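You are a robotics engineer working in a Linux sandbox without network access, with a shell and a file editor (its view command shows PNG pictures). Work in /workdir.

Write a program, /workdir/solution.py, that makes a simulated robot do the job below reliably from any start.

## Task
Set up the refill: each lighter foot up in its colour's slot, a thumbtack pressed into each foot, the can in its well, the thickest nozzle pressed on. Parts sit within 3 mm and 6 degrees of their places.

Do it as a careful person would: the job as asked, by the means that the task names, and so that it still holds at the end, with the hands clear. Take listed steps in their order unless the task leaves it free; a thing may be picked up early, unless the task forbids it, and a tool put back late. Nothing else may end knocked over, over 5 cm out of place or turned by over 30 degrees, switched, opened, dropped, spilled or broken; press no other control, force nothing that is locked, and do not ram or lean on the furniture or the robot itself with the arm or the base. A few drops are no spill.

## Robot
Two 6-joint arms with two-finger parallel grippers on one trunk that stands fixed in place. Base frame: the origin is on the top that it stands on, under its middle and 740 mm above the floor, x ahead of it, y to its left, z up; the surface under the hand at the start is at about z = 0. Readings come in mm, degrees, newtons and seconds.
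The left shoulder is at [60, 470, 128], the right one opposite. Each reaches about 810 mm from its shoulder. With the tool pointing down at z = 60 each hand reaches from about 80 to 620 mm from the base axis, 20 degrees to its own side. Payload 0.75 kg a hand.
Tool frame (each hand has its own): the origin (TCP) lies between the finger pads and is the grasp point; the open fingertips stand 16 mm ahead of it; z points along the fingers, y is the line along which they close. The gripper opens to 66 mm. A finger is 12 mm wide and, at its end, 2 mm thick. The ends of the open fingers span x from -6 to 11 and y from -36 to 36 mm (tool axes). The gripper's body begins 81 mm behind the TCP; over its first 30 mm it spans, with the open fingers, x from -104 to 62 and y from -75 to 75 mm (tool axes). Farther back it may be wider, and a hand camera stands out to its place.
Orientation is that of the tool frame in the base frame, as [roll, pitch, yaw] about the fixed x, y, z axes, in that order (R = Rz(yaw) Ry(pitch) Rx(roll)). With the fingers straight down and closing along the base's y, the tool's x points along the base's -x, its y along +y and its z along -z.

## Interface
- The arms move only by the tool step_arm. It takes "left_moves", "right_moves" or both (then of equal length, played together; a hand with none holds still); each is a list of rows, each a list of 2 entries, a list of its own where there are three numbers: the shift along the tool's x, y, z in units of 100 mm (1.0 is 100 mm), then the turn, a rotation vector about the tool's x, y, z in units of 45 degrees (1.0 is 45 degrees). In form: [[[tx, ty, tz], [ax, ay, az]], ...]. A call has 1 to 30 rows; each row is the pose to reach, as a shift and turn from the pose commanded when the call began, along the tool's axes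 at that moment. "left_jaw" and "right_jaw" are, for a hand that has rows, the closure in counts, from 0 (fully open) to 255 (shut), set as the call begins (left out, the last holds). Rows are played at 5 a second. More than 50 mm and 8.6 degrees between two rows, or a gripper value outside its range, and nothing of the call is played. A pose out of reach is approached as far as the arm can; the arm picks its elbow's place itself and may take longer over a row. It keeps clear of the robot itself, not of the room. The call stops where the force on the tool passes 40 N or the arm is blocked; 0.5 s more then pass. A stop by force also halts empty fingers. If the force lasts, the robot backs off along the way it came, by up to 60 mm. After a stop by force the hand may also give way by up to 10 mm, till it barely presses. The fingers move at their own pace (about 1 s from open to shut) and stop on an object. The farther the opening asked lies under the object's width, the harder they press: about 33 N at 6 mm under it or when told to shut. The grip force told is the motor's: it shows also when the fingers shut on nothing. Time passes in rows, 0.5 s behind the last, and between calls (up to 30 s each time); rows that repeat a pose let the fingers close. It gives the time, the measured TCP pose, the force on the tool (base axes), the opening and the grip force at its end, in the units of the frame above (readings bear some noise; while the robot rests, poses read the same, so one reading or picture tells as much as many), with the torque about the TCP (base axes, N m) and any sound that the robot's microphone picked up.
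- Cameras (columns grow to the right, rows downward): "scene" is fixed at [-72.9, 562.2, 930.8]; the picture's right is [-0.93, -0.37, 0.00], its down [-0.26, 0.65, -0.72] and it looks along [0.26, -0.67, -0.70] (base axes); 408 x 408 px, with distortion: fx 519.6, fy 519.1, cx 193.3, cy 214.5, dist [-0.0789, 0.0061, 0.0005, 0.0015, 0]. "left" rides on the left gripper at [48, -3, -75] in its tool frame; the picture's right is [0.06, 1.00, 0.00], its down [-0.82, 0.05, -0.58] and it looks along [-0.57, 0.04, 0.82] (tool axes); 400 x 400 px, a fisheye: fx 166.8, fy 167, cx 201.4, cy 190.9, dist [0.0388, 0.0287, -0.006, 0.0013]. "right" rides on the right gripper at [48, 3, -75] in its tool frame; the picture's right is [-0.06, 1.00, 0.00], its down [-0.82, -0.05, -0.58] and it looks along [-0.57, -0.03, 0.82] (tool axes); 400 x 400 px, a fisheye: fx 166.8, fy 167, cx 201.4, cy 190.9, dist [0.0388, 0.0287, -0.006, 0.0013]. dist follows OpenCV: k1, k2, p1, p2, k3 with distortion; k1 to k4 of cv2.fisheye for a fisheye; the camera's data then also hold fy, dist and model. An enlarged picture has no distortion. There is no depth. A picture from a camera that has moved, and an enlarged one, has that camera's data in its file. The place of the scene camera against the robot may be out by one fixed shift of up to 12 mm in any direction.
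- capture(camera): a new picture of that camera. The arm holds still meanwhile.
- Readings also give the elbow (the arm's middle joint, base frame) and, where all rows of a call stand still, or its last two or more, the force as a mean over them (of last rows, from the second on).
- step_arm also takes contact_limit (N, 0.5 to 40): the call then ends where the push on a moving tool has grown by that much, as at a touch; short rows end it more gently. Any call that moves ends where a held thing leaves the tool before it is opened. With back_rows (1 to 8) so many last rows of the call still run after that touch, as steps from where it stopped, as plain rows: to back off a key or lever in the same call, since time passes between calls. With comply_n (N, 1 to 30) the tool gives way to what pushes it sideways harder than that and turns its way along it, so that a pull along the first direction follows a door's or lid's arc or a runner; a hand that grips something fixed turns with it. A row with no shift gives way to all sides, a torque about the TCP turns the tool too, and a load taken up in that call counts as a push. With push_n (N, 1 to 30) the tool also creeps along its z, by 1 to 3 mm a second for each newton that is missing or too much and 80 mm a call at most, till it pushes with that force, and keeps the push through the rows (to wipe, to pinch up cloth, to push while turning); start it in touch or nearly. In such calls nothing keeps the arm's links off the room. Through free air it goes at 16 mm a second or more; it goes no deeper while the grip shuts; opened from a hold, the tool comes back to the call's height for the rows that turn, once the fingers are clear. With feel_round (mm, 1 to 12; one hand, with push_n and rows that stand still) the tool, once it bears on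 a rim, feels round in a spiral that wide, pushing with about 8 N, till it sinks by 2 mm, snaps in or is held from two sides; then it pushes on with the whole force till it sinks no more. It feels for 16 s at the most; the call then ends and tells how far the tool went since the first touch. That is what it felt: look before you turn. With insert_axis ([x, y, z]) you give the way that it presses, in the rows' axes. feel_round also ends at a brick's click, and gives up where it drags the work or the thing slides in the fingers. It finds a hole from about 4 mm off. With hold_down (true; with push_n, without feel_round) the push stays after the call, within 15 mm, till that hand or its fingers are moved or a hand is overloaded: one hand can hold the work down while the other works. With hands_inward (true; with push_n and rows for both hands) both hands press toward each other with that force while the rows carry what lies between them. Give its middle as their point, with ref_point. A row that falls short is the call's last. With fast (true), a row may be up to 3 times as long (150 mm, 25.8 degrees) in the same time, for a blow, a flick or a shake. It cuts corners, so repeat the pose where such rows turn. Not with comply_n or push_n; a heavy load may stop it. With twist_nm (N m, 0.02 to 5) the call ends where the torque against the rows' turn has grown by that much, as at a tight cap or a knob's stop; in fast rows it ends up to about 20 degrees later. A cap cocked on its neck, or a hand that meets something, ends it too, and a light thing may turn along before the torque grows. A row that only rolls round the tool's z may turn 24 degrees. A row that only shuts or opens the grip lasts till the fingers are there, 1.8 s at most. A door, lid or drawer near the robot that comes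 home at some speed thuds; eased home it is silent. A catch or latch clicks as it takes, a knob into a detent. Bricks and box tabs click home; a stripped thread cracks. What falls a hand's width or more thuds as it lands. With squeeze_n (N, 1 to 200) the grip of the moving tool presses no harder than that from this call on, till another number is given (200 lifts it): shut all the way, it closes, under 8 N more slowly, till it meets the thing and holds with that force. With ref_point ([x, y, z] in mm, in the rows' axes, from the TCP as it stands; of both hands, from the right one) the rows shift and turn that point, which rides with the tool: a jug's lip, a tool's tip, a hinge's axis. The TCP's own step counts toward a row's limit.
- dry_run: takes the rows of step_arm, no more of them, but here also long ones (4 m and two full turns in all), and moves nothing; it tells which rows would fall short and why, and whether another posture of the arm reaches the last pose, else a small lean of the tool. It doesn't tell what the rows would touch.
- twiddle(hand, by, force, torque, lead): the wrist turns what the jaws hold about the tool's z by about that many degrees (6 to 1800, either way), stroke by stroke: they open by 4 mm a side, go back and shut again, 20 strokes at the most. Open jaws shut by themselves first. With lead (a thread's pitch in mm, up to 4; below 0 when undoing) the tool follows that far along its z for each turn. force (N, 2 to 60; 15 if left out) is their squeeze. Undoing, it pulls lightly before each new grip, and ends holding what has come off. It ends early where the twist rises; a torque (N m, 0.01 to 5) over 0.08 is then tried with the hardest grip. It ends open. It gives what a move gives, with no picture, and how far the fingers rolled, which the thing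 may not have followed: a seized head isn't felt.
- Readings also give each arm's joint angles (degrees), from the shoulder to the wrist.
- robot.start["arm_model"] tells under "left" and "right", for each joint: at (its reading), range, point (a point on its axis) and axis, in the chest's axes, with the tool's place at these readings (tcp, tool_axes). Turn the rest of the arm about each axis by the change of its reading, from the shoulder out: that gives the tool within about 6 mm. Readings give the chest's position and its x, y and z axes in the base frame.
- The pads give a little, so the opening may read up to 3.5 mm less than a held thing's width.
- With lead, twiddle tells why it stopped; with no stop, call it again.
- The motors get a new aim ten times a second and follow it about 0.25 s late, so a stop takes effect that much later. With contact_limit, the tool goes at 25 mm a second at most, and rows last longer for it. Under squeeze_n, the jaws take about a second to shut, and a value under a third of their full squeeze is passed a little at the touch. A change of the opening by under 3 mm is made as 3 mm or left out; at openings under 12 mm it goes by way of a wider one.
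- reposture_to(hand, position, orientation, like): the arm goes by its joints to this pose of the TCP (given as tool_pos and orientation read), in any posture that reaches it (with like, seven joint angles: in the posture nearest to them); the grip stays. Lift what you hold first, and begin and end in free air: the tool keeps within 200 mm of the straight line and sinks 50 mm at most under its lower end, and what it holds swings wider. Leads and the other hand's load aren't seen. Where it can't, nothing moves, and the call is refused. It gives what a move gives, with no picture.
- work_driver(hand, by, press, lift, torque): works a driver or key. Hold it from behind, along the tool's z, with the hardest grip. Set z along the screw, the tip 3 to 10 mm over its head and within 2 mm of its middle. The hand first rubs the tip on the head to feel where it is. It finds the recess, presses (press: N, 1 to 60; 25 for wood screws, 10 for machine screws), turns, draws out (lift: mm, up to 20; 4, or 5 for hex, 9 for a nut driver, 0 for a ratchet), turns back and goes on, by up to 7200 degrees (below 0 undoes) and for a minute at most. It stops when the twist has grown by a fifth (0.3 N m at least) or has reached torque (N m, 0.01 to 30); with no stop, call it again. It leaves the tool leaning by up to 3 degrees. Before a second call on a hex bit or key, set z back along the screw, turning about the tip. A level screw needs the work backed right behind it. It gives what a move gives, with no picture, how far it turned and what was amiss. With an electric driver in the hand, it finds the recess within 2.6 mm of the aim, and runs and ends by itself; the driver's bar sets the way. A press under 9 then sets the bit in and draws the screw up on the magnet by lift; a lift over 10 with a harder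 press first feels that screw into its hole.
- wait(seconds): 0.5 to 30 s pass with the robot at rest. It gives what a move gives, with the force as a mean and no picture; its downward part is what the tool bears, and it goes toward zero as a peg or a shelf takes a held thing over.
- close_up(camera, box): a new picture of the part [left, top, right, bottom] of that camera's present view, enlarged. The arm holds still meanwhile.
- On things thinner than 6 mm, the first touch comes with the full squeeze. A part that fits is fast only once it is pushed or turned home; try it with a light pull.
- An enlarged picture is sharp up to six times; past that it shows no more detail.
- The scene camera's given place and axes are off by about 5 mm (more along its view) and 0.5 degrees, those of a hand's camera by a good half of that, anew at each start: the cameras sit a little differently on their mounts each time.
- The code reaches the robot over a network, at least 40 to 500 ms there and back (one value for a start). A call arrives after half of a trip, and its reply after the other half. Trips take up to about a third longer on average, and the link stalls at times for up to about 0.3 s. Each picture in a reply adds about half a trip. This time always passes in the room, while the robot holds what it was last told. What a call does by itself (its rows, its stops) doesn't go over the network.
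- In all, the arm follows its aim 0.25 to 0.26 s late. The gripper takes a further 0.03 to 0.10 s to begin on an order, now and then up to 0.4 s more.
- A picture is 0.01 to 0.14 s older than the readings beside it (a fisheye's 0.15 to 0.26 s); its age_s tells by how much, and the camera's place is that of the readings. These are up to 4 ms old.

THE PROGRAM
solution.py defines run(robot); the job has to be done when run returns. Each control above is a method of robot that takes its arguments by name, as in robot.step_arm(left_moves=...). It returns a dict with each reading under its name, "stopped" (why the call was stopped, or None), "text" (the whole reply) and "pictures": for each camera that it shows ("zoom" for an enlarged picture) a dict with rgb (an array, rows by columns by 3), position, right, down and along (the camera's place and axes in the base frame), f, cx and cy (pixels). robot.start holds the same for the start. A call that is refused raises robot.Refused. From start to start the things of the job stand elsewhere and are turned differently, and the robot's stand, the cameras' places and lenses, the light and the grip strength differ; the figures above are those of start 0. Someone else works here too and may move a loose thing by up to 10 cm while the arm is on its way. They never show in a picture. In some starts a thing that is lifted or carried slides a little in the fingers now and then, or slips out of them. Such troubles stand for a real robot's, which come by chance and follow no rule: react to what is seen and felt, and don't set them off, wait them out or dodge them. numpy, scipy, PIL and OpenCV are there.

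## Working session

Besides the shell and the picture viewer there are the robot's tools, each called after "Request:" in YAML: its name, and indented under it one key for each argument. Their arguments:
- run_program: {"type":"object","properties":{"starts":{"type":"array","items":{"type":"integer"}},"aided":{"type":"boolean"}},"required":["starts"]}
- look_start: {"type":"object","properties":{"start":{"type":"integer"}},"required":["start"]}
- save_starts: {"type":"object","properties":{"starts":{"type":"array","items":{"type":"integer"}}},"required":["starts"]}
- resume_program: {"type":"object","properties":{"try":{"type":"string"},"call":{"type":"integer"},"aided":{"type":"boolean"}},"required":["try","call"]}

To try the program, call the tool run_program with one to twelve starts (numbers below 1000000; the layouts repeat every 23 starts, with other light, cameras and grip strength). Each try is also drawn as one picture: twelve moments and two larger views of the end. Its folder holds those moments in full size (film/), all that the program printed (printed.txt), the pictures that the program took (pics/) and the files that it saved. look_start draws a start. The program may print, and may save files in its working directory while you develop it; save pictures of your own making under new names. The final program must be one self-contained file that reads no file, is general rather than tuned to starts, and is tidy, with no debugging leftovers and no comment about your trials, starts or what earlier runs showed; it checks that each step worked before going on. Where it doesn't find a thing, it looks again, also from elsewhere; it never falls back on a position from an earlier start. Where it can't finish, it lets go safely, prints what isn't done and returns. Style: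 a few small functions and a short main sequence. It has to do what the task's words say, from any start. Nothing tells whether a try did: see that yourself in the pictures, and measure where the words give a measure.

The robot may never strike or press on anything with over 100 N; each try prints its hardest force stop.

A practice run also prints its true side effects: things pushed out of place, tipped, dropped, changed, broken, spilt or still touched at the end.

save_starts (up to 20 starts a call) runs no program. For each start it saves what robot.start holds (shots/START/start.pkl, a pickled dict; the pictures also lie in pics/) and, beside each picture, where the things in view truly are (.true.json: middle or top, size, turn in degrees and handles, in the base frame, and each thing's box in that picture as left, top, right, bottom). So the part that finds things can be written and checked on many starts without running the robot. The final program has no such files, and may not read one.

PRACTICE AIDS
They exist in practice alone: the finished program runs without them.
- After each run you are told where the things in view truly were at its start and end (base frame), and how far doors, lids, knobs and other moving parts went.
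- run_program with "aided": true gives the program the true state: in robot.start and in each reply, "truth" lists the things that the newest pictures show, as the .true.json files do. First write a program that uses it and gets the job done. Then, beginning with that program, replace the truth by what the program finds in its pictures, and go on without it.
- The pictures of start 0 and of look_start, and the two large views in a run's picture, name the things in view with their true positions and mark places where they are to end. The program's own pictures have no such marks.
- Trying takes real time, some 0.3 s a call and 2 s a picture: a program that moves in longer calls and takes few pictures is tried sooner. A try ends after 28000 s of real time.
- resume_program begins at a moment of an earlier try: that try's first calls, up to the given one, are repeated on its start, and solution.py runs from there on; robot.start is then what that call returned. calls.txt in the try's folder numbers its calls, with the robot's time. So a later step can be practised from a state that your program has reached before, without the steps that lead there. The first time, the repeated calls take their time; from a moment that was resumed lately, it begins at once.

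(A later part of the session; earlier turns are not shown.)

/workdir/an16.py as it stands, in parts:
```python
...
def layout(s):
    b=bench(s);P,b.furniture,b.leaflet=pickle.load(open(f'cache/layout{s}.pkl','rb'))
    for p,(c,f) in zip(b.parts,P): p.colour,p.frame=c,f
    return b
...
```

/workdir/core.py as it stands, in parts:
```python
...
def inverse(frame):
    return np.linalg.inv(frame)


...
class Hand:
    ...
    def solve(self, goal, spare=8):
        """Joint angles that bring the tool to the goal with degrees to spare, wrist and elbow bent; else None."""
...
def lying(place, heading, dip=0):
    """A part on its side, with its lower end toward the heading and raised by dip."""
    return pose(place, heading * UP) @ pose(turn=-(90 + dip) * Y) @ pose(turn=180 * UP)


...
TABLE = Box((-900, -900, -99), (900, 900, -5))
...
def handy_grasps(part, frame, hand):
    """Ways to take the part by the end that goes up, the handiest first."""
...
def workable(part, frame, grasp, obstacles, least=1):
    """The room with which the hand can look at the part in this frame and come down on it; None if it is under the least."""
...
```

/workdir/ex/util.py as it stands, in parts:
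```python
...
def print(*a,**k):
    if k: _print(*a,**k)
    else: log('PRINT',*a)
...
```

```bash
cd /workdir && cat > an20.py <<'EOF'
from an16 import *
b=layout(15);p=b.tacks[2];print(b.right.limits.T)
for xy in ((-180,118),(-180,40),(-60,-200)):
  for down in (-90,-45,0,45,90,135,180):
    p.frame=lying((*xy,4.45),down,4);o=[]
    for g in (handy_grasps(p,p.frame,b.right)[0],handy_grasps(p,p.frame,b.right)[4]):
        q=b.right.solve(p.frame@inverse(g.held),-90);o.append('%s %s'%(None if q is None else q[3:].astype(int),workable(p,p.frame,g,[TABLE]) is not None))
    print(xy,down,*o,sep=' | ')
EOF
python an20.py | sed 's/  */ /g'
```

```text
[[-175. -104. 2. -175. -105. -175.]
 [ 175. 70. 178. 175. 126. 175.]]
(-180, 118) | -90 | [ -7 116 -12] False | [ 0 59 -14] True
(-180, 118) | -45 | [-27 94 -40] False | [ 0 59 -58] True
(-180, 118) | 0 | [-46 62 -58] True | [ 0 58 -103] True
(-180, 118) | 45 | [-76 26 -69] True | [ 0 57 -149] True
(-180, 118) | 90 | [96 13 66] False | [ 0 57 164] True
(-180, 118) | 135 | [54 50 63] True | [ 0 57 118] True
(-180, 118) | 180 | [33 83 47] True | [ 0 58 73] True
(-180, 40) | -90 | [ -8 99 -11] False | [ 0 52 -17] True
(-180, 40) | -45 | [-27 83 -35] True | [ 0 51 -61] True
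(-180, 40) | 0 | [-49 57 -50] True | [ 0 50 -106] True
(-180, 40) | 45 | [-90 25 -54] True | [ 0 50 -152] True
(-180, 40) | 90 | [106 19 49] False | [ 0 50 161] True
(-180, 40) | 135 | [55 51 52] True | [ 0 50 115] True
(-180, 40) | 180 | [31 78 38] True | [ 0 51 70] True
(-60, -200) | -90 | [-27 73 -27] True | [ 0 44 -63] True
(-60, -200) | -45 | [-50 54 -38] True | [ 0 44 -108] True
(-60, -200) | 0 | [-92 29 -44] True | [ 0 44 -154] True
(-60, -200) | 45 | [99 26 43] True | [ 0 43 158] True
(-60, -200) | 90 | [52 52 39] True | [ 0 44 112] True
(-60, -200) | 135 | [28 72 28] True | [ 0 44 67] True
(-60, -200) | 180 | [10 84 11] False | [ 0 44 23] True
```

```bash
cd /workdir; wc -l src/*.py; cat src/i_grasp.py
```

```text
   65 src/a_base.py
  141 src/b_view.py
  218 src/c_hand.py
   91 src/d_rack.py
  118 src/e_shape.py
  105 src/f_room.py
  148 src/g_find.py
  139 src/h_bench.py
  236 src/i_grasp.py
  124 src/j_seat.py
   92 src/k_main.py
 1477 total


# ---------------------------------------------------------------- choosing a grasp

PAD = np.array([(x, 0, 16.7 - back) for back in np.arange(0, 40, 0.5)
                for x in np.linspace(-1.2 - 0.475 * back, 8.9 + 0.266 * back, 15)])
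SPARE_SPOTS = np.array([(x, y, 0) for x in range(-260, 70, 20) for y in range(-280, 260, 20)], float)
WORK_ZONE = Box((-160, -140, -20), (300, 300, 300))  # what the hands need round the rack


class Grasp(NamedTuple):
    hand: Hand
    held: np.ndarray  # the part in the tool frame
    opening: float


def pinch(point, depth, heading=0, lean=0, roll=0):
    """The tool pose with the point amid the pads and their lowest corner by the depth under it."""
    pad = carry(tool_pose(point, heading, lean, roll), PAD)
    middle = pad[np.abs(pad[:, 2] - pad[:, 2].min() - depth) < 0.6].mean(0)
    return tool_pose(2 * point - middle, heading, lean, roll)


def handy_grasps(part, frame, hand):
    """Ways to take the part by the end that goes up, the handiest first."""
    point = carry(frame, part.kind.grip * UP)
    if standing(frame):
        tools = [pinch(point, 4.5, heading, lean) for lean in part.kind.leans for heading in sorted(range(-180, 180, 20), key=abs)]
    else:
        tools = [pinch(point, point[2] - part.level(frame), bearing(-frame[:3, 2]), lean, 180) for lean in (40, 30, 20, 10, 0)]
    return [Grasp(hand, inverse(tool) @ frame, 2 * part.kind.half[1] + slack) for slack in (15, 7) for tool in tools]


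def odd_grasps(part, hands):
    """Ways to take the part from all sides, also off the pads' middle or with one finger higher.
    Each comes with its drawback, in millimetres of room."""
    kind, frame = part.kind, part.frame
    span = 4.5 if standing(frame) or np.ptp(kind.ends) < 30 else 28
    for turn, lean, roll in itertools.product(range(0, 360, 15), (0, 8, 15, 23, 32, 42, 55), (0, 180)):
        heading = bearing(-frame[:3, 2]) + turn
        ahead, across = pose(turn=heading * UP)[:3, :2].T
        askew = min(abs(across @ frame[:3, 2]), 1)
        width = 2 * kind.half[1] * np.sqrt(1 - askew ** 2) + np.ptp(kind.ends) * askew
        if width > 50 or roll and not lean:
            continue
        point = carry(frame, kind.grip * UP) if standing(frame) else part.middle() * askew + part.centre(frame) * (1 - askew)
        tool = pinch(point, 4.5 if standing(frame) else point[2] - part.level(frame), heading, lean, roll)
        for hand, slack, shift, tilt in itertools.product(hands, (15, 7), (0, 1, -1), (0, 1, -1)):
            rise = abs(tilt) * 0.1 * (width + slack)
            aimed = pose(point + shift * span * ahead + rise * UP, 12 * tilt * ahead) @ pose(-point) @ tool
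            drawback = 1.2 * askew + lean / 50 + 0.9 * (abs(shift) + abs(tilt) + (slack < 10)) + 1.5 * hands.index(hand)
            yield drawback, Grasp(hand, inverse(aimed) @ frame, width + slack)


def look_point(part, frame):
    return frame[:3, 3] if part.kind is CANS and standing(frame) else part.centre(frame)


def hover_pose(part, frame, grasp):
    """From here, turned as for the grasp, the hand takes its last look."""
    return grasp.hand.facing(look_point(part, frame), min(part.kind.near, 190), frame @ inverse(grasp.held))


def workable(part, frame, grasp, obstacles, least=1):
    """The room with which the hand can look at the part in this frame and come down on it; None if it is under the least."""
    hand, points, rooms = grasp.hand, gripper(round(grasp.opening)), []
    tool, hover = frame @ inverse(grasp.held), hover_pose(part, frame, grasp)
    for stop in (tool, moved(tool, 20 * UP), moved(tool, 45 * UP), hover):
        rooms.append(room(stop, points, obstacles))
        if rooms[-1] <= least:
            return None
    seen = in_sight(carry(hover, hand.mount[:3, 3]), look_point(part, frame), obstacles)
    return min(rooms) if seen and hand.reaches(tool) and hand.reaches(hover) else None


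def admitted(bench, frame, grasp):
    """Whether the grasp hasn't failed here before, and the robot itself has nothing against it."""
    tool = frame @ inverse(grasp.held)
    return all(length(gap(tool, missed)) > 5 for missed in bench.missed) and grasp.hand.admits(moved(tool, -6 * UP))


def seating(bench, part, held):
    """The part's goal, turned about its axis so that the right hand can bring it there; None if it can't."""
    goals = [part.goal() @ pose(turn=turn * UP) for turn in range(0, 360, 180 if part.kind is LIGHTERS else 15)]
    tools = [goal @ inverse(held) for goal in goals]
    if tools[0][2, 0] > 0.1 or abs(tools[0][2, 1]) > 0.3 or part.base and tools[0][2, 2] > -0.25:
        return None
    for tool in sorted(tools, key=lambda tool: abs(bearing(tool[:3, 2] - tool[:3, 0])))[:7]:
        if room(tool, gripper(2 * part.kind.half[1] + 15), bench.obstacles(part, part.base)) > 1 and bench.right.reaches(tool):
            return tool @ held
    return None


def final_grasp(bench, part):
    """A grasp in which the right hand can take the part straight to its place."""
    obstacles = bench.obstacles(part)
    return next((grasp for grasp in handy_grasps(part, part.frame, bench.right) if workable(part, part.frame, grasp, obstacles)
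                 and seating(bench, part, grasp.held) is not None and admitted(bench, part.frame, grasp)), None)


def easiest_grasp(bench, part, *but):
    """The grasp by either hand that has the most room for its drawback, and the measure of that."""
    obstacles = [box for box in bench.obstacles(part, *but) if box.distance(part.middle()) < 330]
    best, best_ease = None, -14
    for drawback, grasp in sorted(odd_grasps(part, [bench.right, bench.left]), key=lambda way: way[0]):
        least = max(best_ease + drawback + 0.2, -8)
        spare = workable(part, part.frame, grasp, obstacles, least) if least < 4 else None
        if spare is not None and admitted(bench, part.frame, grasp):
            best, best_ease = grasp, min(spare, 4) - drawback
    return best, best_ease


def laid(part, grasp, middle, heading):
    """The part on the table at that spot. What stands on its head is tipped, so that it falls over."""
    place = part.frame
    if place[2, 2] < -0.7:
        tool = place @ inverse(grasp.held)
        place = moved(place, 0, np.copysign(50, tool[2, 0] - 0.1) * tool[:3, 1])
    place = moved(place, 0, (heading - (45 if standing(place) else bearing(-place[:3, 2]))) * UP)
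    return moved(place, (middle - part.middle(place)) * [1, 1, 0] - part.level(place) * UP)


def spare_place(bench, part, grasp):
    """A free place to which the hand can take the part, and from which the right hand can take it on."""
    obstacles = bench.obstacles(part)
    later = obstacles + [lighter.box(lighter.goal(), 14) for lighter in bench.lighters]
    free = np.min([box.distance(SPARE_SPOTS + 5 * UP) for box in later[1:]], 0)
    if part.kind is CANS and standing(part.frame):
        costs = -np.minimum(free, 3 * WORK_ZONE.distance(SPARE_SPOTS))
    else:
        away = length(SPARE_SPOTS - part.middle())
        costs = np.maximum(away, 200 - 2 * away) - 20 * np.minimum(free - np.ptp(part.kind.ends) / 2 - 30, 0)
        costs += 200 * (SPARE_SPOTS[:, 0] < -230)
    spots = SPARE_SPOTS[np.argsort(costs)]
    for middle, heading, onward in [*itertools.product(spots[:130], (45, 0, 90, -45), [0]),
                                    *itertools.product(spots[:250], range(-90, 270, 45), [4])]:
        place = laid(part, grasp, middle, heading)
        then = handy_grasps(part, place, bench.right)[onward]
        if (workable(part, place, grasp, obstacles, -1) is not None and workable(part, place, then, later)
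                and admitted(bench, place, grasp) and admitted(bench, place, then)):
            return place
    return part.frame


# ---------------------------------------------------------------- picking up and putting down

def holding(hand, part):
    low, high = part.kind.widths
    return low < hand.read("width") < max(high, min(np.ptp(part.kind.ends), 25)) + 1


def last_look(bench, part, grasp):
    """Hovers over the part and finds it once more. Gives the line of sight, scaled to a rise of 1."""
    hand, kind, frame = grasp.hand, part.kind, part.frame
    hand.jaws(66)
    bench.go(hand, hover_pose(part, frame, grasp))
    hand.wait(1)
    upright_can = kind is CANS and standing(frame)
    view = hand.look(look_point(part, frame), 45 if upright_can else 12 + np.ptp(kind.ends) / 2)
    found, score = refit([view], part, frame, (10, 10, 0, 0, 0, 0) if abs(frame[2, 2]) > 0.7 else ON_TABLE)
    rival = 0 if upright_can else max([0] + [fit[1] for fit in bench.sightings(part, [view])])
    if (score < max(0.65, rival - 0.04) or length(gap(frame, found)) > 15
            or workable(part, found, grasp, bench.obstacles(part), -11) is None):
        raise Trouble(f"the {part.name} isn't as it was")
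    part.frame, part.hints = found, [found]
    sight = view.camera[:3, 3] - look_point(part, found)
    return sight / sight[2]


def pick(bench, part, grasp):
    hand = grasp.hand
    bench.use(hand)
    bench.missed.append(part.frame @ inverse(grasp.held))
    sight = last_look(bench, part, grasp)
    tool, upright = part.frame @ inverse(grasp.held), standing(part.frame)
    hand.jaws(grasp.opening)
    hand.move(moved(tool, 45 * UP))
    hand.move(moved(tool, 15 * UP), 0.6)
    hand.close_in(moved(tool, 0 if upright else 6 * sight), 0.8 if grasp.opening < 32 else 1.5)
    if not upright:  # it lies where the line of sight meets the table
        part.frame = moved(part.frame, hand.push(tool, 3.5, sight) * sight)
    hand.grip(gently=upright and part.kind is NOZZLES)
    hand.part, hand.grasp = part, grasp
    hand.held = moved(grasp.held, (inverse(hand.where()) @ part.frame - grasp.held)[:3, 3] * [1, 0, 1])
    hand.move(moved(hand.where(), 45 * UP), 0.6)
    if not holding(hand, part):
        raise Trouble(f"the {part.name} isn't in the hand")
    bench.missed.pop()


def release(hand, width):
    """Opens the fingers a little and draws them back."""
    hand.ease_off()
    hand.jaws(min(width + 16, 66))
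    hand.part = None
    tool = hand.where()
    hand.move(moved(tool, 20 * (UP - tool[:3, 2])), 0.6)


def put_down(bench, hand):
    part, grasp = hand.part, hand.grasp
    bench.use(hand)
    place = spare_place(bench, part, grasp)
    tool = place @ inverse(grasp.held)
    bench.go(hand, moved(tool, 30 * UP))
    hand.move(moved(tool, 10 * UP), 0.6)
    hand.push(tool, 3)
    part.frame, part.hints = place, [place]
    release(hand, hand.read("width"))


def clear_away(bench, part):
    """Lays the part on a free place, or else a neighbour that leaves the hand too little room."""
    bench.rest(bench.left)
    bench.rest(bench.right)
    grasp, ease = easiest_grasp(bench, part)
    for other in bench.parts if ease < 0 else ():
        near = other is not part and other.frame is not None and not other.seated and other.box().distance(part.middle()) < 100
        if near and min(easiest_grasp(bench, part, other)[1], easiest_grasp(bench, other)[1]) > ease + 1.5:
            return confirm(bench, other) and clear_away(bench, other)
    if grasp is None:
        raise Trouble(f"the {part.name} can't be gripped")
    pick(bench, part, grasp)
    return put_down(bench, grasp.hand)


def fetch(bench, part):
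    """Takes the part into the right hand. Where it lies awkwardly, it is laid elsewhere first."""
    for _ in range(4):
        find(bench, part)
        bench.use(bench.right)
        grasp = final_grasp(bench, part)
        if grasp:
            return pick(bench, part, grasp)
        clear_away(bench, part)
    raise Trouble(f"the {part.name} lies awkwardly")
```

```bash
cd /workdir; cat src/k_main.py; cat ex/full.py; cat ex/util.py; cat build.sh
```

```text
# ---------------------------------------------------------------- the job

def prepare(bench):
    """Calibrates both arms on the rack and looks over the bench."""
    for hand in (bench.right, bench.left):
        hand.base = bench.right.base if hand is bench.left else pose((-330, 170, 0))
        learn_arm(hand)
        hand.follow(hand.route(hand.base @ hand.home, TRAVEL_Z))


def let_go(bench):
    """Lays down what a hand still holds. A part that it has lost over its place may have gone in."""
    for hand in (bench.right, bench.left):
        hand.wait(0.5)
        part = hand.part
        if part and holding(hand, part):
            put_down(bench, hand)
        elif part:
            hand.part = None
            if length((hand.where() @ hand.held)[:2, 3] - part.goal()[:2, 3]) < 5:
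                part.frame, part.seated = part.goal(), True


def make_way(bench, part):
    """Lays the part elsewhere if it is in the hands' way, or would be hard to get at beside the lighters."""
    def in_the_way():
        if part.kind is CANS:
            return part.frame is None or WORK_ZONE.distance(part.middle()) < 0
        return part.frame is not None and SLOTS.distance(part.middle()) < 85
    if not part.seated and in_the_way():
        find(bench, part)
        if in_the_way():
            clear_away(bench, part)


def install(bench, part):
    if part is not bench.can:
        make_way(bench, bench.can)
    if not part.seated:
        fetch(bench, part)
        bench.right.sounds = []
        insert(bench, part)
    finish(bench, part)


def recheck(bench, part):
    part.done, was_done = False, part.done
    part.done = was_done and inspect(bench, part)


def withdraw(bench, _=None):
    bench.rest(bench.left)
    bench.rest(bench.right)


def attempt(bench, step, part=None):
    """Does the step with empty hands. Tells whether it went through."""
    try:
        let_go(bench)
        step(bench, part)
        return True
    except Trouble as trouble:
        print(f"Trouble: {trouble}.")
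        if isinstance(trouble, Lost):
            part.tries += 3
        return False


def next_part(bench):
    return next((part for part in bench.parts if not part.done and part.tries < 7 and (part.base is None or part.base.done)), None)


def job(bench):
    base = bench.right.base
    bench.furniture += post(base @ pose((60, -470, 0)), 103, 22) + post(base @ pose((60, -470, 0)), 75, 200) + post(base, 58, 900)
    survey(bench, *SURVEYS[0])
    for part in (bench.can, *bench.tacks, bench.nozzle):
        any(attempt(bench, make_way, part) for _ in range(2))
    work(bench)


def work(bench):
    while next_part(bench):
        while part := next_part(bench):
            part.tries += 1
            attempt(bench, install, part)
        for part in bench.parts:
            attempt(bench, recheck, part)
    any(attempt(bench, withdraw) for _ in range(3))
    print("Not done:", [part.name for part in bench.parts if not part.done])
@wrap
def run(robot): job(dbench(robot))


# ---- dev harness
import pickle,time,sys,os,traceback
np.set_printoptions(precision=1,suppress=True,linewidth=200)
LOG=open('log.txt','w');SHOTS=[];B=[None];DEPTH=[0];VIEWS=[]
def save(name,im): cv2.imwrite(name+'.png',np.ascontiguousarray(im[:,:,::-1]))
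def dump(name,obj): pickle.dump(obj,open(name+'.pkl','wb'))
def now(): return max(h.reply['time_s'] for h in (B[0].right,B[0].left))
NCALL=[0];CAP=[3600]
def log(*a): print('%4.0f #%d'%(now(),NCALL[0]),' '*DEPTH[0],*a,file=LOG,flush=True)
_print=print
def print(*a,**k):
    if k: _print(*a,**k)
    else: log('PRINT',*a)
def fr(F): return 'None' if F is None else '%s %s'%(F[:3,3],'tilt%s yaw%.0f'%(np.degrees(np.arcsin(F[:2,2].clip(-1,1))),bearing(F[:3,0])) if standing(F) else 'down%.0f'%bearing(-F[:3,2]))
def tl(T): return '%s head%.0f lean%.0f roll%s'%(T[:3,3].round(),bearing(T[:3,2]-1e-3*T[:3,0]),np.degrees(np.arccos(np.clip(-T[2,2],-1,1))),'0' if T[2,0]<0 else '180')
def txt(x):
    if isinstance(x,Part): return x.name.replace('green thumbtack on the','tack').replace(' on the blue can','')
    if isinstance(x,Hand): return x.side
    if isinstance(x,Grasp): return '<%s open%.0f>'%(x.hand.side,x.opening)
    if isinstance(x,np.ndarray): return fr(x) if x.shape==(4,4) else str(x)
    if isinstance(x,tuple): return ' '.join(map(txt,x))
    if isinstance(x,float): return '%.2f'%x
    if isinstance(x,np.bool_): return str(x)
    return str(x) if isinstance(x,(int,str,bool)) or x is None else ''
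def trace(name,after=None):
    f=globals()[name]
    def g(*a,**k):
        log(name,*[t for t in map(txt,a) if t]);DEPTH[0]+=1;t=time.process_time()
        try:
            r=f(*a,**k)
            if r is not None or after: log('=',txt(r),after(r,*a) if after else '')
            return r
        except Trouble as e:
            if not hasattr(e,'seen'): e.seen=1;log('!!',e)
            raise
        finally: DEPTH[0]-=1
    globals()[name]=g
def note(tag,v,pts=()):
    im=np.clip(v.rgb*(170./np.mean(v.grey)),0,255).astype(np.uint8).copy()
    cv2.drawContours(im,cv2.findContours(v.hidden().astype(np.uint8),0,1)[0],-1,(0,120,255),1)
    for p in (v.pixels(pts) if len(pts) else ()): cv2.circle(im,tuple((p.clip(-999,999)*16).astype(int)),14,(255,0,255),-1,16,4)
    if v.camera[2,1]>0: im=im[::-1,::-1].copy()
    cv2.putText(im,'%d %s'%(len(SHOTS),tag),(4,22),0,.75,(0,0,0),5);cv2.putText(im,'%d %s'%(len(SHOTS),tag),(4,22),0,.75,(255,255,0),2)
    SHOTS.append(im)
_refit=refit
def refit(views,part,frame,spread):
    D=[dict(v.__dict__) for v in views];F,sc=_refit(views,part,frame,spread)
    log('refit@%d'%len(SHOTS),part.kind.name[:7],fr(F),'%.2f'%sc,'moved',gap(frame,F)[:3],'dz%.1f'%(views[-1].camera[2,3]-D[-1]['camera'][2,3]))
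    VIEWS.append((len(SHOTS),D,part.kind.name,part.colour,frame,spread,F,sc))
    for v in views:
        pts=np.r_[can_edges(v,F),silhouette(v,F,CAN,CAN_TOP)][:,0] if part.kind is CANS and standing(frame) else silhouette(v,F,part.kind.shape+part.kind.bare)[:,0]
        note('%s %.2f'%(part.kind.name[:7],sc),v,carry(F,pts))
    return F,sc
_sight=Bench.sightings
def sightings(self,part,views):
    R=_sight(self,part,views)
    if len(views)==1:
        v=views[0];log('spot@%d'%len(SHOTS),[fr(F)+' %.2f'%s for F,s in R[:3]]);VIEWS.append((len(SHOTS),[dict(v.__dict__)],part.kind.name,part.colour))
        note('spot %.2f'%(R[0][1] if R else 0),v,carry(R[0][0],silhouette(v,R[0][0],part.kind.shape+part.kind.bare)[:,0]) if R else ())
    elif part.kind is NOZZLES:
        VIEWS.append((-len(SHOTS)-1,[dict(v.__dict__) for v in views],'survey'))
    return R
Bench.sightings=sightings
_adm=Hand.admits
def admits(self,goal):
    r=_adm(self,goal);NCALL[0]+=1
    if not r and NCALL[0]<1500: log('refused',self.side,tl(goal))
    return r
Hand.admits=admits
_call=Hand.call
def call(self,control,**k):
    r=_call(self,control,**k);NCALL[0]+=1
    if r['time_s']>CAP[0]: raise RuntimeError('cap')
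    if r.get('stopped') or r.get('heard'): log('**',self.side,(r.get('stopped') or '').replace('the commanded pose is now the measured one',''),r.get('heard'),self.where()[:3,3],self.read('contact_force'))
    return r
Hand.call=call
_look=Hand.look
def look(self,*a): NCALL[0]+=1;return _look(self,*a)
Hand.look=look
_ci=Hand.close_in
def close_in(self,goal,tolerance,tip=(0,0,0),tries=6):
    n=NCALL[0];_ci(self,goal,tolerance,tip,tries);log('close_in',NCALL[0]-n,carry(goal,tip)-carry(self.where(),tip),gap(self.where(),goal)[3:])
Hand.close_in=close_in
_push=Hand.push
def push(hand,tool,force,*a):
    o=[];p=hand.play
    def play(*a,**k):
        r=p(*a,**k);g=gap(tool,hand.where());o.append('%.1f:%.0f'%(g[2],hand.read('contact_force')[2])+('(%.1f,%.1f)'%tuple(g[:2]) if len(o)<3 else ''));return r
    hand.play=play
    try: r=_push(hand,tool,force,*a)
    finally: del hand.play
    log('push',' '.join(o if len(o)<14 else o[:6]+['..']+o[-6:]),'lat',gap(tool,hand.where())[:2],'F',hand.read('contact_force'),'w',hand.read('width'));return r
Hand.push=push
_grip=Hand.grip
def grip(hand,gently):
    o=[];p=hand.play
    def play(*a,**k):
        r=p(*a,**k);o.append('%.1f/%.0fN/%.0f'%(hand.read('width'),hand.read('gripper_force'),hand.read('contact_force')[2]));return r
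    hand.play=play
    try: _grip(hand,gently)
    finally: del hand.play
    log('grip',*o)
Hand.grip=grip
_feel=Hand.feel_in
def feel_in(hand,tool,force):
    r=_feel(hand,tool,force);log('feel',gap(tool,hand.where()),hand.read('contact_force'));return r
Hand.feel_in=feel_in
for n in 'install','clear_away','insert','settle','inspect','spare_place','withdraw','make_way','easiest_grasp': trace(n)
trace('survey',lambda r,b,*a:'\n'+'\n'.join('       %s: %s'%(p.name,' | '.join(fr(h) for h in p.hints[:3])) for p in b.parts if not p.seated))
trace('pick',lambda r,b,p,g:'%s w%.1f'%(tl(p.frame@inverse(g.held)),g.hand.read('width')))
def dbench(robot):
    b=B[0]=Bench(robot);key='_'.join(str(x) for x in robot.start['pictures']['right']['position'])
    fs=[f'/workdir/cache/{h.side}_{key}.pkl' for h in (b.right,b.left)]
    if all(map(os.path.exists,fs)):
        for h,f in zip((b.right,b.left),fs): h.faults,h.base=pickle.load(open(f,'rb'));h.grey=table_grey(View(robot.start['pictures'][h.side],np.eye(4)))
    else:
        prepare(b)
        for h,f in zip((b.right,b.left),fs): pickle.dump((h.faults,h.base),open(f,'wb'))
    return b
def wrap(f):
    def run(robot):
        t=time.time()
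        try: f(robot)
        except Exception: traceback.print_exc(file=LOG);_print(traceback.format_exc()[-300:])
        finally:
            log('end real %.0f cpu %.0f'%(time.time()-t,time.process_time()));LOG.flush();dump('shots',[cv2.imencode('.jpg',s,[1,92])[1] for s in SHOTS]);dump('views',VIEWS)
    return run
def cached(robot,start):
    b=B[0]=Bench.__new__(Bench);S=pickle.load(open(f'/workdir/shots/{start}/start.pkl','rb'))
    class R: start=S
    b.__init__(R);key='_'.join(str(x) for x in S['pictures']['right']['position'])
    for h in (b.right,b.left):
        h.faults,h.base=pickle.load(open(f'/workdir/cache/{h.side}_{key}.pkl','rb'));h.grey=table_grey(View(S['pictures'][h.side],np.eye(4)));h.robot=robot;h.wait(.5)
    return b
# snapshots for resume_program: state at the start of each install
import copyreg
def state(b):
    P=b.parts;ix=lambda p:None if p is None else P.index(p)
    return dict(parts=[(p.frame,list(p.hints),p.seated,p.done) for p in P],boxes=[dict(x.__dict__) for x in b.furniture+[b.leaflet]],
      hands=[{k:v for k,v in h.__dict__.items() if k not in('robot','reply','part','grasp','fisheye')}|{'fisheye':{k:v for k,v in h.fisheye.items() if k!='rgb'}} for h in(b.right,b.left)])
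STATES={}
_install=install
def install(b,part):
    STATES[NCALL[0]]=(b.parts.index(part),state(b));dump('states',STATES);return _install(b,part)
def restore(robot,run,call):
    i,S=pickle.load(open(f'/workdir/runs/{run}/states.pkl','rb'))[call]
    class R: start=pickle.load(open('/workdir/shots/0/start.pkl','rb'))
    b=B[0]=Bench(R);NCALL[0]=call
    for p,d in zip(b.parts,S['parts']): p.frame,p.hints,p.seated,p.done=d
    for p,c in zip(b.lighters,COLOURS[::-1]): p.colour=c
    X_=[]
    for d in S['boxes']: x=Box.__new__(Box);x.__dict__.update(d);X_.append(x)
    b.furniture,b.leaflet=X_[:-1],X_[-1]
    for h,d in zip((b.right,b.left),S['hands']): h.__dict__.update(d);h.robot=robot;h.sounds=[]
    for h in (b.right,b.left): h.wait(.5)
    return b,i
#!/bin/bash
# build.sh experiment.py -> solution.py = core + experiment
cd /workdir; cat src/[a-y]_*.py > core.py; cat core.py ex/util.py "$@" > solution.py
```

```bash
cd /workdir; cat src/a_base.py src/b_view.py src/c_hand.py
```

```text
import functools
import itertools
from typing import NamedTuple

import cv2
import numpy as np
from scipy.ndimage import binary_fill_holes, gaussian_filter1d, map_coordinates
from scipy.optimize import least_squares
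from scipy.spatial.transform import Rotation

X, Y, UP = np.eye(3)


class Trouble(Exception):
    """A step did not work."""


class Lost(Trouble):
    """A part can't be found."""


# ---------------------------------------------------------------- poses (4 x 4; mm, degrees)

def pose(place=(0, 0, 0), turn=(0, 0, 0)):
    result = np.eye(4)
    result[:3, :3] = cv2.Rodrigues(np.radians(np.array(turn, float)))[0]
    result[:3, 3] = place
    return result


def inverse(frame):
    return np.linalg.inv(frame)


def carry(frame, points):
    return np.asarray(points, float) @ frame[:3, :3].T + frame[:3, 3]


def gap(start, goal):
    """Shift and turn (base axes) that lead from one pose to another."""
    turn = Rotation.from_matrix(goal[:3, :3] @ start[:3, :3].T).as_rotvec(degrees=True)
    return np.r_[goal[:3, 3] - start[:3, 3], turn]


def moved(frame, shift, turn=(0, 0, 0)):
    result = pose(turn=turn) @ frame
    result[:3, 3] = frame[:3, 3] + shift
    return result


def raised(frame, floor):
    return moved(frame, max(0, floor - frame[2, 3]) * UP)


def tool_pose(place, heading=0, lean=0, roll=0):
    """Fingers down, then leaning toward the heading; at roll 0 the camera is on the low side."""
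    return pose(place, heading * UP) @ pose(turn=(180 - lean) * Y) @ pose(turn=roll * UP)


def bearing(vector):
    return np.degrees(np.arctan2(vector[1], vector[0]))


def length(vector):
    return np.linalg.norm(vector, axis=-1)


# ---------------------------------------------------------------- pictures

class View:
    """An enlarged picture and the pose of its camera."""

    def __init__(self, picture, camera):
        self.rgb, self.camera, self.covers = picture["rgb"], camera, []  # covers: convex things to be disregarded
        self.lens = np.array([[picture["f"], 0, picture["cx"]], [0, picture["f"], picture["cy"]], [0, 0, 1]])

    def pixels(self, points, camera=None):
        seen = carry(inverse(self.camera if camera is None else camera), points) @ self.lens.T
        return seen[..., :2] / np.maximum(seen[..., 2:], 1)

    def rays(self, pixels):
        ways = np.insert(np.asarray(pixels, float), 2, 1, -1) @ inverse(self.lens).T @ self.camera[:3, :3].T
        return ways / length(ways)[..., None]

    def on_level(self, pixels, z):
        ways, eye = self.rays(pixels), self.camera[:3, 3]
        return eye + ways * (z - eye[2]) / np.minimum(ways[..., 2:], -1e-3)

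    def holds(self, points, margin=2):
        return (np.abs(self.pixels(points) - len(self.rgb) / 2) < len(self.rgb) / 2 - margin).all(-1)

    def painted(self, pieces, grow=0):
        image = np.zeros(self.rgb.shape[:2], np.uint8)
        for piece in pieces:
            cv2.fillConvexPoly(image, cv2.convexHull((self.pixels(piece).clip(-3e4, 3e4) * 16).astype(np.int32)), 1, shift=4)
        return cv2.dilate(image, np.ones((2 * grow + 1,) * 2)) > 0

    def hidden(self):
        return self.painted(self.covers, 3)

    def shown(self, frame, pairs, hidden=False):
        """Those pairs of points of the frame that are in the picture and not hidden."""
        pairs = pairs[self.holds(carry(frame, pairs[:, 0]), 4)]
        column, row = self.pixels(carry(frame, pairs[:, 0])).round().astype(int).T
        return pairs[~(self.hidden() | hidden)[row, column]]

    def sample(self, pixels):
        return np.stack([map_coordinates(plane, [pixels[..., 1], pixels[..., 0]], float, order=1, mode="nearest")
                         for plane in self.rgb.transpose(2, 0, 1)], -1)


def nearest_edges(view, pixels, normals, reach):
    """The strongest step of colour within reach of each pixel, along its normal."""
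    steps = np.arange(-reach - 2, reach + 2.1, 0.5)
    colours = view.sample(pixels[:, None] + normals[:, None] * steps[:, None])
    slope = length(gaussian_filter1d(colours, 1.5, axis=1, order=1))
    best = np.argmax((slope * np.exp(-0.5 * (steps / reach) ** 2))[:, 4:-4], 1) + 4
    before, peak, after = (slope[np.arange(len(best)), best + k] for k in (-1, 0, 1))
    offset = steps[best] + 0.25 * np.clip((before - after) / (before - 2 * peak + after - 1e-9), -1, 1)
    return pixels + normals * offset[:, None], peak > 2


def softened(misses, slack):
    """Misses as they count in a fit: those far beyond the slack count for little."""
    return slack * np.sign(misses) * np.sqrt(np.log1p((misses / slack) ** 2))


def fit_pose(views, frame, spread, match, reaches):
    """Moves the frame, by about the spread at most, onto what the views show. match(view, frame, reach) gives points
    and a function that tells how far their pixels are off. Of two cameras, the first may shift along its line of sight
    and the second up or down, till they agree. Gives the pose, its covariance and the share of points on their mark."""
    gives = [views[0].camera[:3, 2], UP] if len(views) == 2 else [np.zeros(3)]
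    values, spread = np.zeros(8), np.maximum([*spread, 0, 0], 1e-3)

    def placed(v, index):
        return moved(frame, v[:3] - v[6 + index] * gives[index], v[3:6])
    for reach in reaches:
        spread[6:] = 2 if reach < reaches[0] else 1e-3
        matches = [match(view, placed(values, index), reach) for index, view in enumerate(views)]

        def misses(v):
            return np.concatenate([off(views[index].pixels(carry(placed(v, index), points))) for index, (points, off) in enumerate(matches)])
        fit = least_squares(lambda step: np.r_[softened(misses(values + step * spread), reach / 6), values / spread + step],
                            0 * values, ftol=1e-4, max_nfev=15)
        values = values + fit.x * spread
    hits, doubt = np.abs(misses(values)) < 0.7, inverse(fit.jac.T @ fit.jac) * np.outer(spread, spread)
    for view, give, shift in zip(views, gives, values[6:]):
        view.camera = moved(view.camera, shift * give)
    return moved(frame, values[:3], values[3:6]), doubt[:6, :6], hits.sum() / max(len(hits), 1)


def normals_of(ends):
    normals = (ends[..., 1, :] - ends[..., 0, :])[..., ::-1] * [1, -1]
    return normals / length(normals)[..., None]


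def fit_edges(views, frame, spread, outlines, reaches):
    """Moves outlines(view, frame), pairs of points close together on a thing's edges, onto the pictures' edges."""
    def match(view, at, reach):
        pairs = outlines(view, at)
        ends = view.pixels(carry(at, pairs))
        normals = normals_of(ends)
        edges, clear = nearest_edges(view, ends[:, 0], normals, reach)
        clear &= view.holds(carry(at, pairs[:, 0]), reach + 2)
        return pairs[:, 0], lambda pixels: np.where(clear, ((pixels - edges) * normals).sum(1), 1)
    return fit_pose(views, frame, spread, match, reaches)


def edge_strength(view, pairs):
    """The mean step of colour across the pairs of points."""
    ends = view.pixels(pairs)
    across = normals_of(ends) * max(1.5, 0.5 / view.scale)
    steps = length(view.sample(ends[..., 0, :] + across) - view.sample(ends[..., 0, :] - across))
    return np.minimum(steps, 40).sum(-1) / max(steps.shape[-1], 1)


def polygon_edges(corners, step, closed=True):
    corners = np.array(corners, float)
    pairs = []
    for start, end in zip(corners, np.roll(corners, -1, 0)[:None if closed else -1]):
        count = max(2, int(length(end - start) / step))
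        shares = (np.arange(count)[:, None, None] + [[0.5], [0.51]]) / count
        pairs.append(start + shares * (end - start))
    return np.concatenate(pairs)


def rectangle(x, y, z, dx, dy):
    return [(x + a * dx / 2, y + b * dy / 2, z) for a, b in ((-1, -1), (1, -1), (1, 1), (-1, 1))]


# Hue range (degrees) and least saturation, once the table is made grey.
HUES = {"red": (335, 375, 0.5), "yellow": (38, 62, 0.5), "purple": (245, 305, 0.3),
        "blue": (185, 230, 0.3), "green": (80, 175, 0.25), "wood": (12, 39, 0.3)}


def coloured(view, name):
    hue, saturation, value = cv2.split(cv2.cvtColor((view.rgb / view.grey).astype(np.float32), cv2.COLOR_RGB2HSV))
    low, high, least = HUES[name]
    return ((hue - low) % 360 < high - low) & (saturation > least) & (value > 0.03)


def blobs(view, mask, z, least, most):
    """Outlines, laid on the level z, of the mask's whole patches with an area (mm²) in the range."""
    contours = cv2.findContours(mask.astype(np.uint8), cv2.RETR_EXTERNAL, cv2.CHAIN_APPROX_NONE)[0]
    outlines = [view.on_level(c[:, 0], z) for c in contours if len(c) > 8 and 0 < c.min() and c.max() < len(mask) - 1]
    return [o for o in outlines if least < cv2.contourArea(o[:, :2].astype(np.float32)) < most]


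# ---------------------------------------------------------------- arms

JOINTS = [0, 1, 3, 4, 5, 6]
CAMERA_PLACE = {"left": (47.5, -2.9, -75.1), "right": (47.55, 2.85, -75.2)}
# What the readings don't tell: joint zeros, sag under gravity, the camera's seat.
FAULT_SPREAD = np.array([0.5, 1, 1, 3, 3, 3] + [1e-3, 1, 1, 1, 1, 1e-3] + [2.5] * 3 + [0.3] * 3)
PLAY = np.array([0.75, 1.8, 1.05, 1.5, 1.5, 1.8])  # enough to take up each joint's friction
TRAVEL_Z = 190
SIGHT = np.array([-0.2, 0, 0.9797])  # clear of the fingers and near the middle of the lens


def camera_pose(picture):
    result = pose(picture["position"])
    result[:3, :3] = Rotation.from_matrix(np.c_[picture["right"], picture["down"], picture["along"]]).as_matrix()
    return result


class Hand:
    """One arm with its gripper and camera. Its poses are true ones: readings put right by self.faults."""

    def __init__(self, robot, side):
        self.robot, self.side, self.reply, self.sounds = robot, side, robot.start, []
        model = robot.start["arm_model"][side]
        self.zero, self.limits, axes, points = (np.array(model[k])[JOINTS] for k in ("at", "range", "axis", "point"))
        self.axes = axes / length(axes)[:, None]
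        self.home = self.read_pose()
        self.points = points + self.home[:3, 3] - model["tcp"]
        self.base, self.grey, self.resting = np.eye(4), None, True
        self.part = self.grasp = self.held = None  # the part that it holds, how it took it, its pose in the tool frame
        self.fisheye = robot.start["pictures"][side]
        self.mount = inverse(self.home) @ camera_pose(self.fisheye)
        self.picture_shift = self.home[:3, :3] @ (self.mount[:3, 3] - CAMERA_PLACE[side])
        self.mount[:3, 3] = CAMERA_PLACE[side]
        self.faults = np.zeros(len(FAULT_SPREAD))

    def call(self, control, **arguments):
        try:
            self.reply = getattr(self.robot, control)(**arguments)
        except self.robot.Refused as refusal:
            raise Trouble(f"the {self.side} arm refused: {refusal}") from refusal
        self.sounds += [self.reply["heard"]] if self.reply.get("heard") else []
        return self.reply

    def read(self, name):
        return np.array(self.reply[f"{self.side}_{name}"])

    def read_pose(self):
        return pose(self.read("tool_pos"), Rotation.from_euler("xyz", self.read("orientation"), True).as_rotvec(True))

    def joints(self):
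        return self.read("joint angles")[JOINTS]

    def chain(self, joints):
        """The tool's pose, and its shift and turn for a degree of each joint."""
        frame, axes, points = np.eye(4), [], []
        for axis, point, angle in zip(self.axes, self.points, joints - self.zero):
            axes.append(frame[:3, :3] @ axis)
            points.append(carry(frame, point))
            frame = frame @ pose(point, axis * angle) @ pose(-point)
        tool = frame @ self.home
        return tool, np.c_[np.radians(np.cross(axes, tool[:3, 3] - points)), axes].T

    def correction(self, joints, faults=None):
        """Takes a pose as it is read to the true one, both in the robot's base frame."""
        faults = self.faults if faults is None else faults
        tool, rates = self.chain(joints)
        weight = -(rates[2] + np.cross(rates[3:].T, -100 * np.radians(tool[:3, 2]))[:, 2]) / np.radians(300)
        return self.chain(joints + faults[:6] + faults[6:12] * weight)[0] @ inverse(tool)

    def seat(self, faults=None):
        """The camera's true pose in the tool frame."""
        faults = self.faults if faults is None else faults
        return moved(self.mount, faults[12:15], faults[15:])

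    def where(self):
        return self.base @ self.correction(self.joints()) @ self.read_pose()

    def solve(self, goal, spare=8):
        """Joint angles that bring the tool to the goal with degrees to spare, wrist and elbow bent; else None."""
        goal = inverse(self.base) @ goal
        wrist = carry(goal, [0, 0, -200]) - self.points[1]
        joints = np.array([bearing(wrist) * self.axes[0, 2], 0, 90, 0, 80, 0])
        for _ in range(40):
            tool, rates = self.chain(joints)
            miss = gap(tool, goal)
            if length(miss) < 0.05:
                break
            step = np.linalg.solve(rates.T @ rates + 1e-3 * np.eye(6), rates.T @ miss)
            joints += step * min(1, 25 / np.abs(step).max())
        else:
            return None
        if joints[4] < 0:
            joints[3:] = joints[3] + 180, -joints[4], joints[5] + 180
        joints = (joints + 180) % 360 - 180
        lowest = np.maximum(self.limits[:, 0], [-180, -180, 36, -180, 14, -180])
        return joints if np.all((lowest + spare < joints) & (joints < self.limits[:, 1] - spare)) else None

    def reaches(self, goal):
        return all(self.solve(tool) is not None for tool in (goal, raised(goal, TRAVEL_Z)))

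    def admits(self, goal):
        """Whether the robot finds that the arm keeps clear of its body at the goal."""
        return "no clear posture" not in self.robot.dry_run(**self.rows([gap(self.where(), goal)]))["text"]

    def rows(self, steps):
        """Shifts and turns (base axes), each counted from where the hand is now, as the robot takes them."""
        axes = (self.base @ self.read_pose())[:3, :3]
        return {f"{self.side}_moves": [[(s[:3] @ axes / 100).tolist(), (s[3:] @ axes / 45).tolist()] for s in steps]}

    def play(self, steps, **options):
        return self.call("step_arm", **self.rows(steps), **options)["stopped"]

    def follow(self, path):
        for first in range(0, len(path), 24):
            here = self.where() if first == 0 else path[first - 1]
            if self.play([gap(here, p) for p in path[first:first + 24]]):
                raise Trouble(f"the {self.side} arm was stopped: {self.reply['stopped']}")

    def move(self, goal, pace=1.0):
        """Goes straight to the goal."""
        here = self.where()
        way = gap(here, goal)
        self.follow([moved(here, s * way[:3], s * way[3:]) for s in eased(way, pace)])

    def route(self, goal, floor):
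        """Poses that lead to the goal by the joints, with the tool raised to the floor."""
        start, end = self.joints(), self.solve(goal, 1)
        if end is None:
            raise Trouble(f"the {self.side} arm can't reach {goal[:3, 3].round()}")
        coarse = [self.base @ self.chain(q)[0] for q in np.linspace(start, end, 9)]
        way = sum(np.abs(gap(a, b)) for a, b in zip(coarse, coarse[1:]))
        ends = gap(coarse[0], self.where()), gap(coarse[-1], goal)
        path = []
        for share in eased(way, 1.0):
            rest = (1 - share) * ends[0] + share * ends[1]
            path.append(raised(moved(self.base @ self.chain(start + share * (end - start))[0], rest[:3], rest[3:]), floor))
        return path

    def close_in(self, goal, tolerance, tip=(0, 0, 0), tries=6):
        """Comes down to the goal again and again, every joint moving one way so that its friction is the same
        each time, till the tip (tool frame) is within the tolerance of its place."""
        way = gap(self.where(), goal)
        if length(way[:3]) > 10 or length(way[3:]) > 3:
            self.move(moved(goal, 6 * UP), 0.6)
        rates = self.chain(self.joints())[1]
        back = -rates @ (np.copysign(PLAY, np.linalg.solve(rates, np.r_[-UP, 0, 0, 0]))) + np.r_[4 * UP, 0, 0, 0]
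        for attempt in range(tries):
            way = gap(self.where(), goal) * (1 if attempt < 2 else 0.6)
            self.play([(way + back) * share for share in (0.3, 0.7, 1)]
                      + [way + back * share ** 2 for share in np.linspace(1, 0, 17)])
            miss = carry(goal, tip) - carry(self.where(), tip)
            if length(miss * [1, 1, 0.5]) < tolerance:
                break

    def push(self, goal, force, slant=UP):
        """Goes down to the goal and beyond, till it meets the force or something snaps home. Gives the height left."""
        rest = np.clip(self.read("contact_force")[2], 0, 5)
        for _ in range(40):
            way = gap(self.where(), goal)[:3]
            aside = way - way[2] * slant
            step = np.r_[aside / 2 * (length(aside) > 0.7) + np.clip(way[2] / 4, -5, -1.5) * slant, 0, 0, 0]
            stopped = self.play([step / 2, step]) or self.reply.get("heard")
            if stopped or self.read("contact_force")[2] - rest > force or gap(self.where(), goal)[2] > 4:
                break
        return -gap(self.where(), goal)[2]

    def ease_off(self):
        """Takes back what it still presses down with."""
        for _ in range(12):
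            if self.read("contact_force")[2] < 7:
                break
            self.play([np.r_[self.read("contact_force")[2] / 8 * UP, 0, 0, 0]] * 2)

    def feel_in(self, goal, force):
        """Feels round for the way in, pushing down with the force. Gives the way left to the goal."""
        self.play([np.zeros(6)] * 5, push_n=force, feel_round=3, insert_axis=(-self.read_pose()[2, :3]).tolist())
        return -gap(self.where(), goal)[2]

    def wait(self, seconds):
        self.call("wait", seconds=seconds)

    def jaws(self, opening):
        if abs(opening - self.read("width")) > 1:
            self.play([np.zeros(6)] * 3, **{f"{self.side}_jaw": int(np.clip(255 * (1 - opening / 66), 0, 255))})

    def grip(self, gently):
        """Shuts the fingers with their whole force, perhaps gently at first."""
        for squeeze in (6, 200)[not gently:]:
            self.play([np.zeros(6)] * 6, squeeze_n=squeeze, **{f"{self.side}_jaw": 255})

    def facing(self, point, distance, tool):
        """The pose, turned like the tool, whose camera has the point at that distance."""
        return moved(tool, point - tool[:3, 3]) @ pose(-distance * SIGHT - self.mount[:3, 3])

    def look(self, point, radius):
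        """An enlarged picture of what lies within the radius of the point."""
        eye, lens = carry(inverse(self.where() @ self.seat()), point), self.fisheye
        angle = np.arctan2(length(eye[:2]), eye[2])
        reach = lens["f"] * angle * np.polyval(np.r_[lens["dist"][::-1], 1], angle ** 2)
        offset = min(reach, 140) * eye[:2] / length(eye[:2])
        widest = (np.sqrt(2 * 180 ** 2 - np.ptp(np.abs(offset)) ** 2) - np.abs(offset).sum()) / 2
        half = np.clip(lens["f"] * np.arctan2(radius, length(eye)), 25, widest)
        middle = offset + [lens["cx"], lens["cy"]]
        picture = self.robot.close_up(camera=self.side, box=np.r_[middle - half, middle + half].tolist())["pictures"]["zoom"]
        read = moved(camera_pose(picture), -self.picture_shift) @ inverse(self.mount)
        view = View(picture, self.base @ self.correction(self.joints()) @ read @ self.seat())
        view.joints, view.read, view.scale = self.joints(), read, length(eye) / picture["f"]
        view.grey = table_grey(view) if self.grey is None else self.grey
        view.covers = [carry(self.where(), finger) for finger in fingers(self.read("width"))]
        return view


def eased(way, pace):
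    """Shares of a way, row by row, that start and end gently."""
    rows = int(2 + max(length(way[:3]) / 24, length(way[3:]) / 4.5) / pace)
    return (1 - np.cos(np.pi * np.arange(1, rows + 1) / rows)) / 2
```

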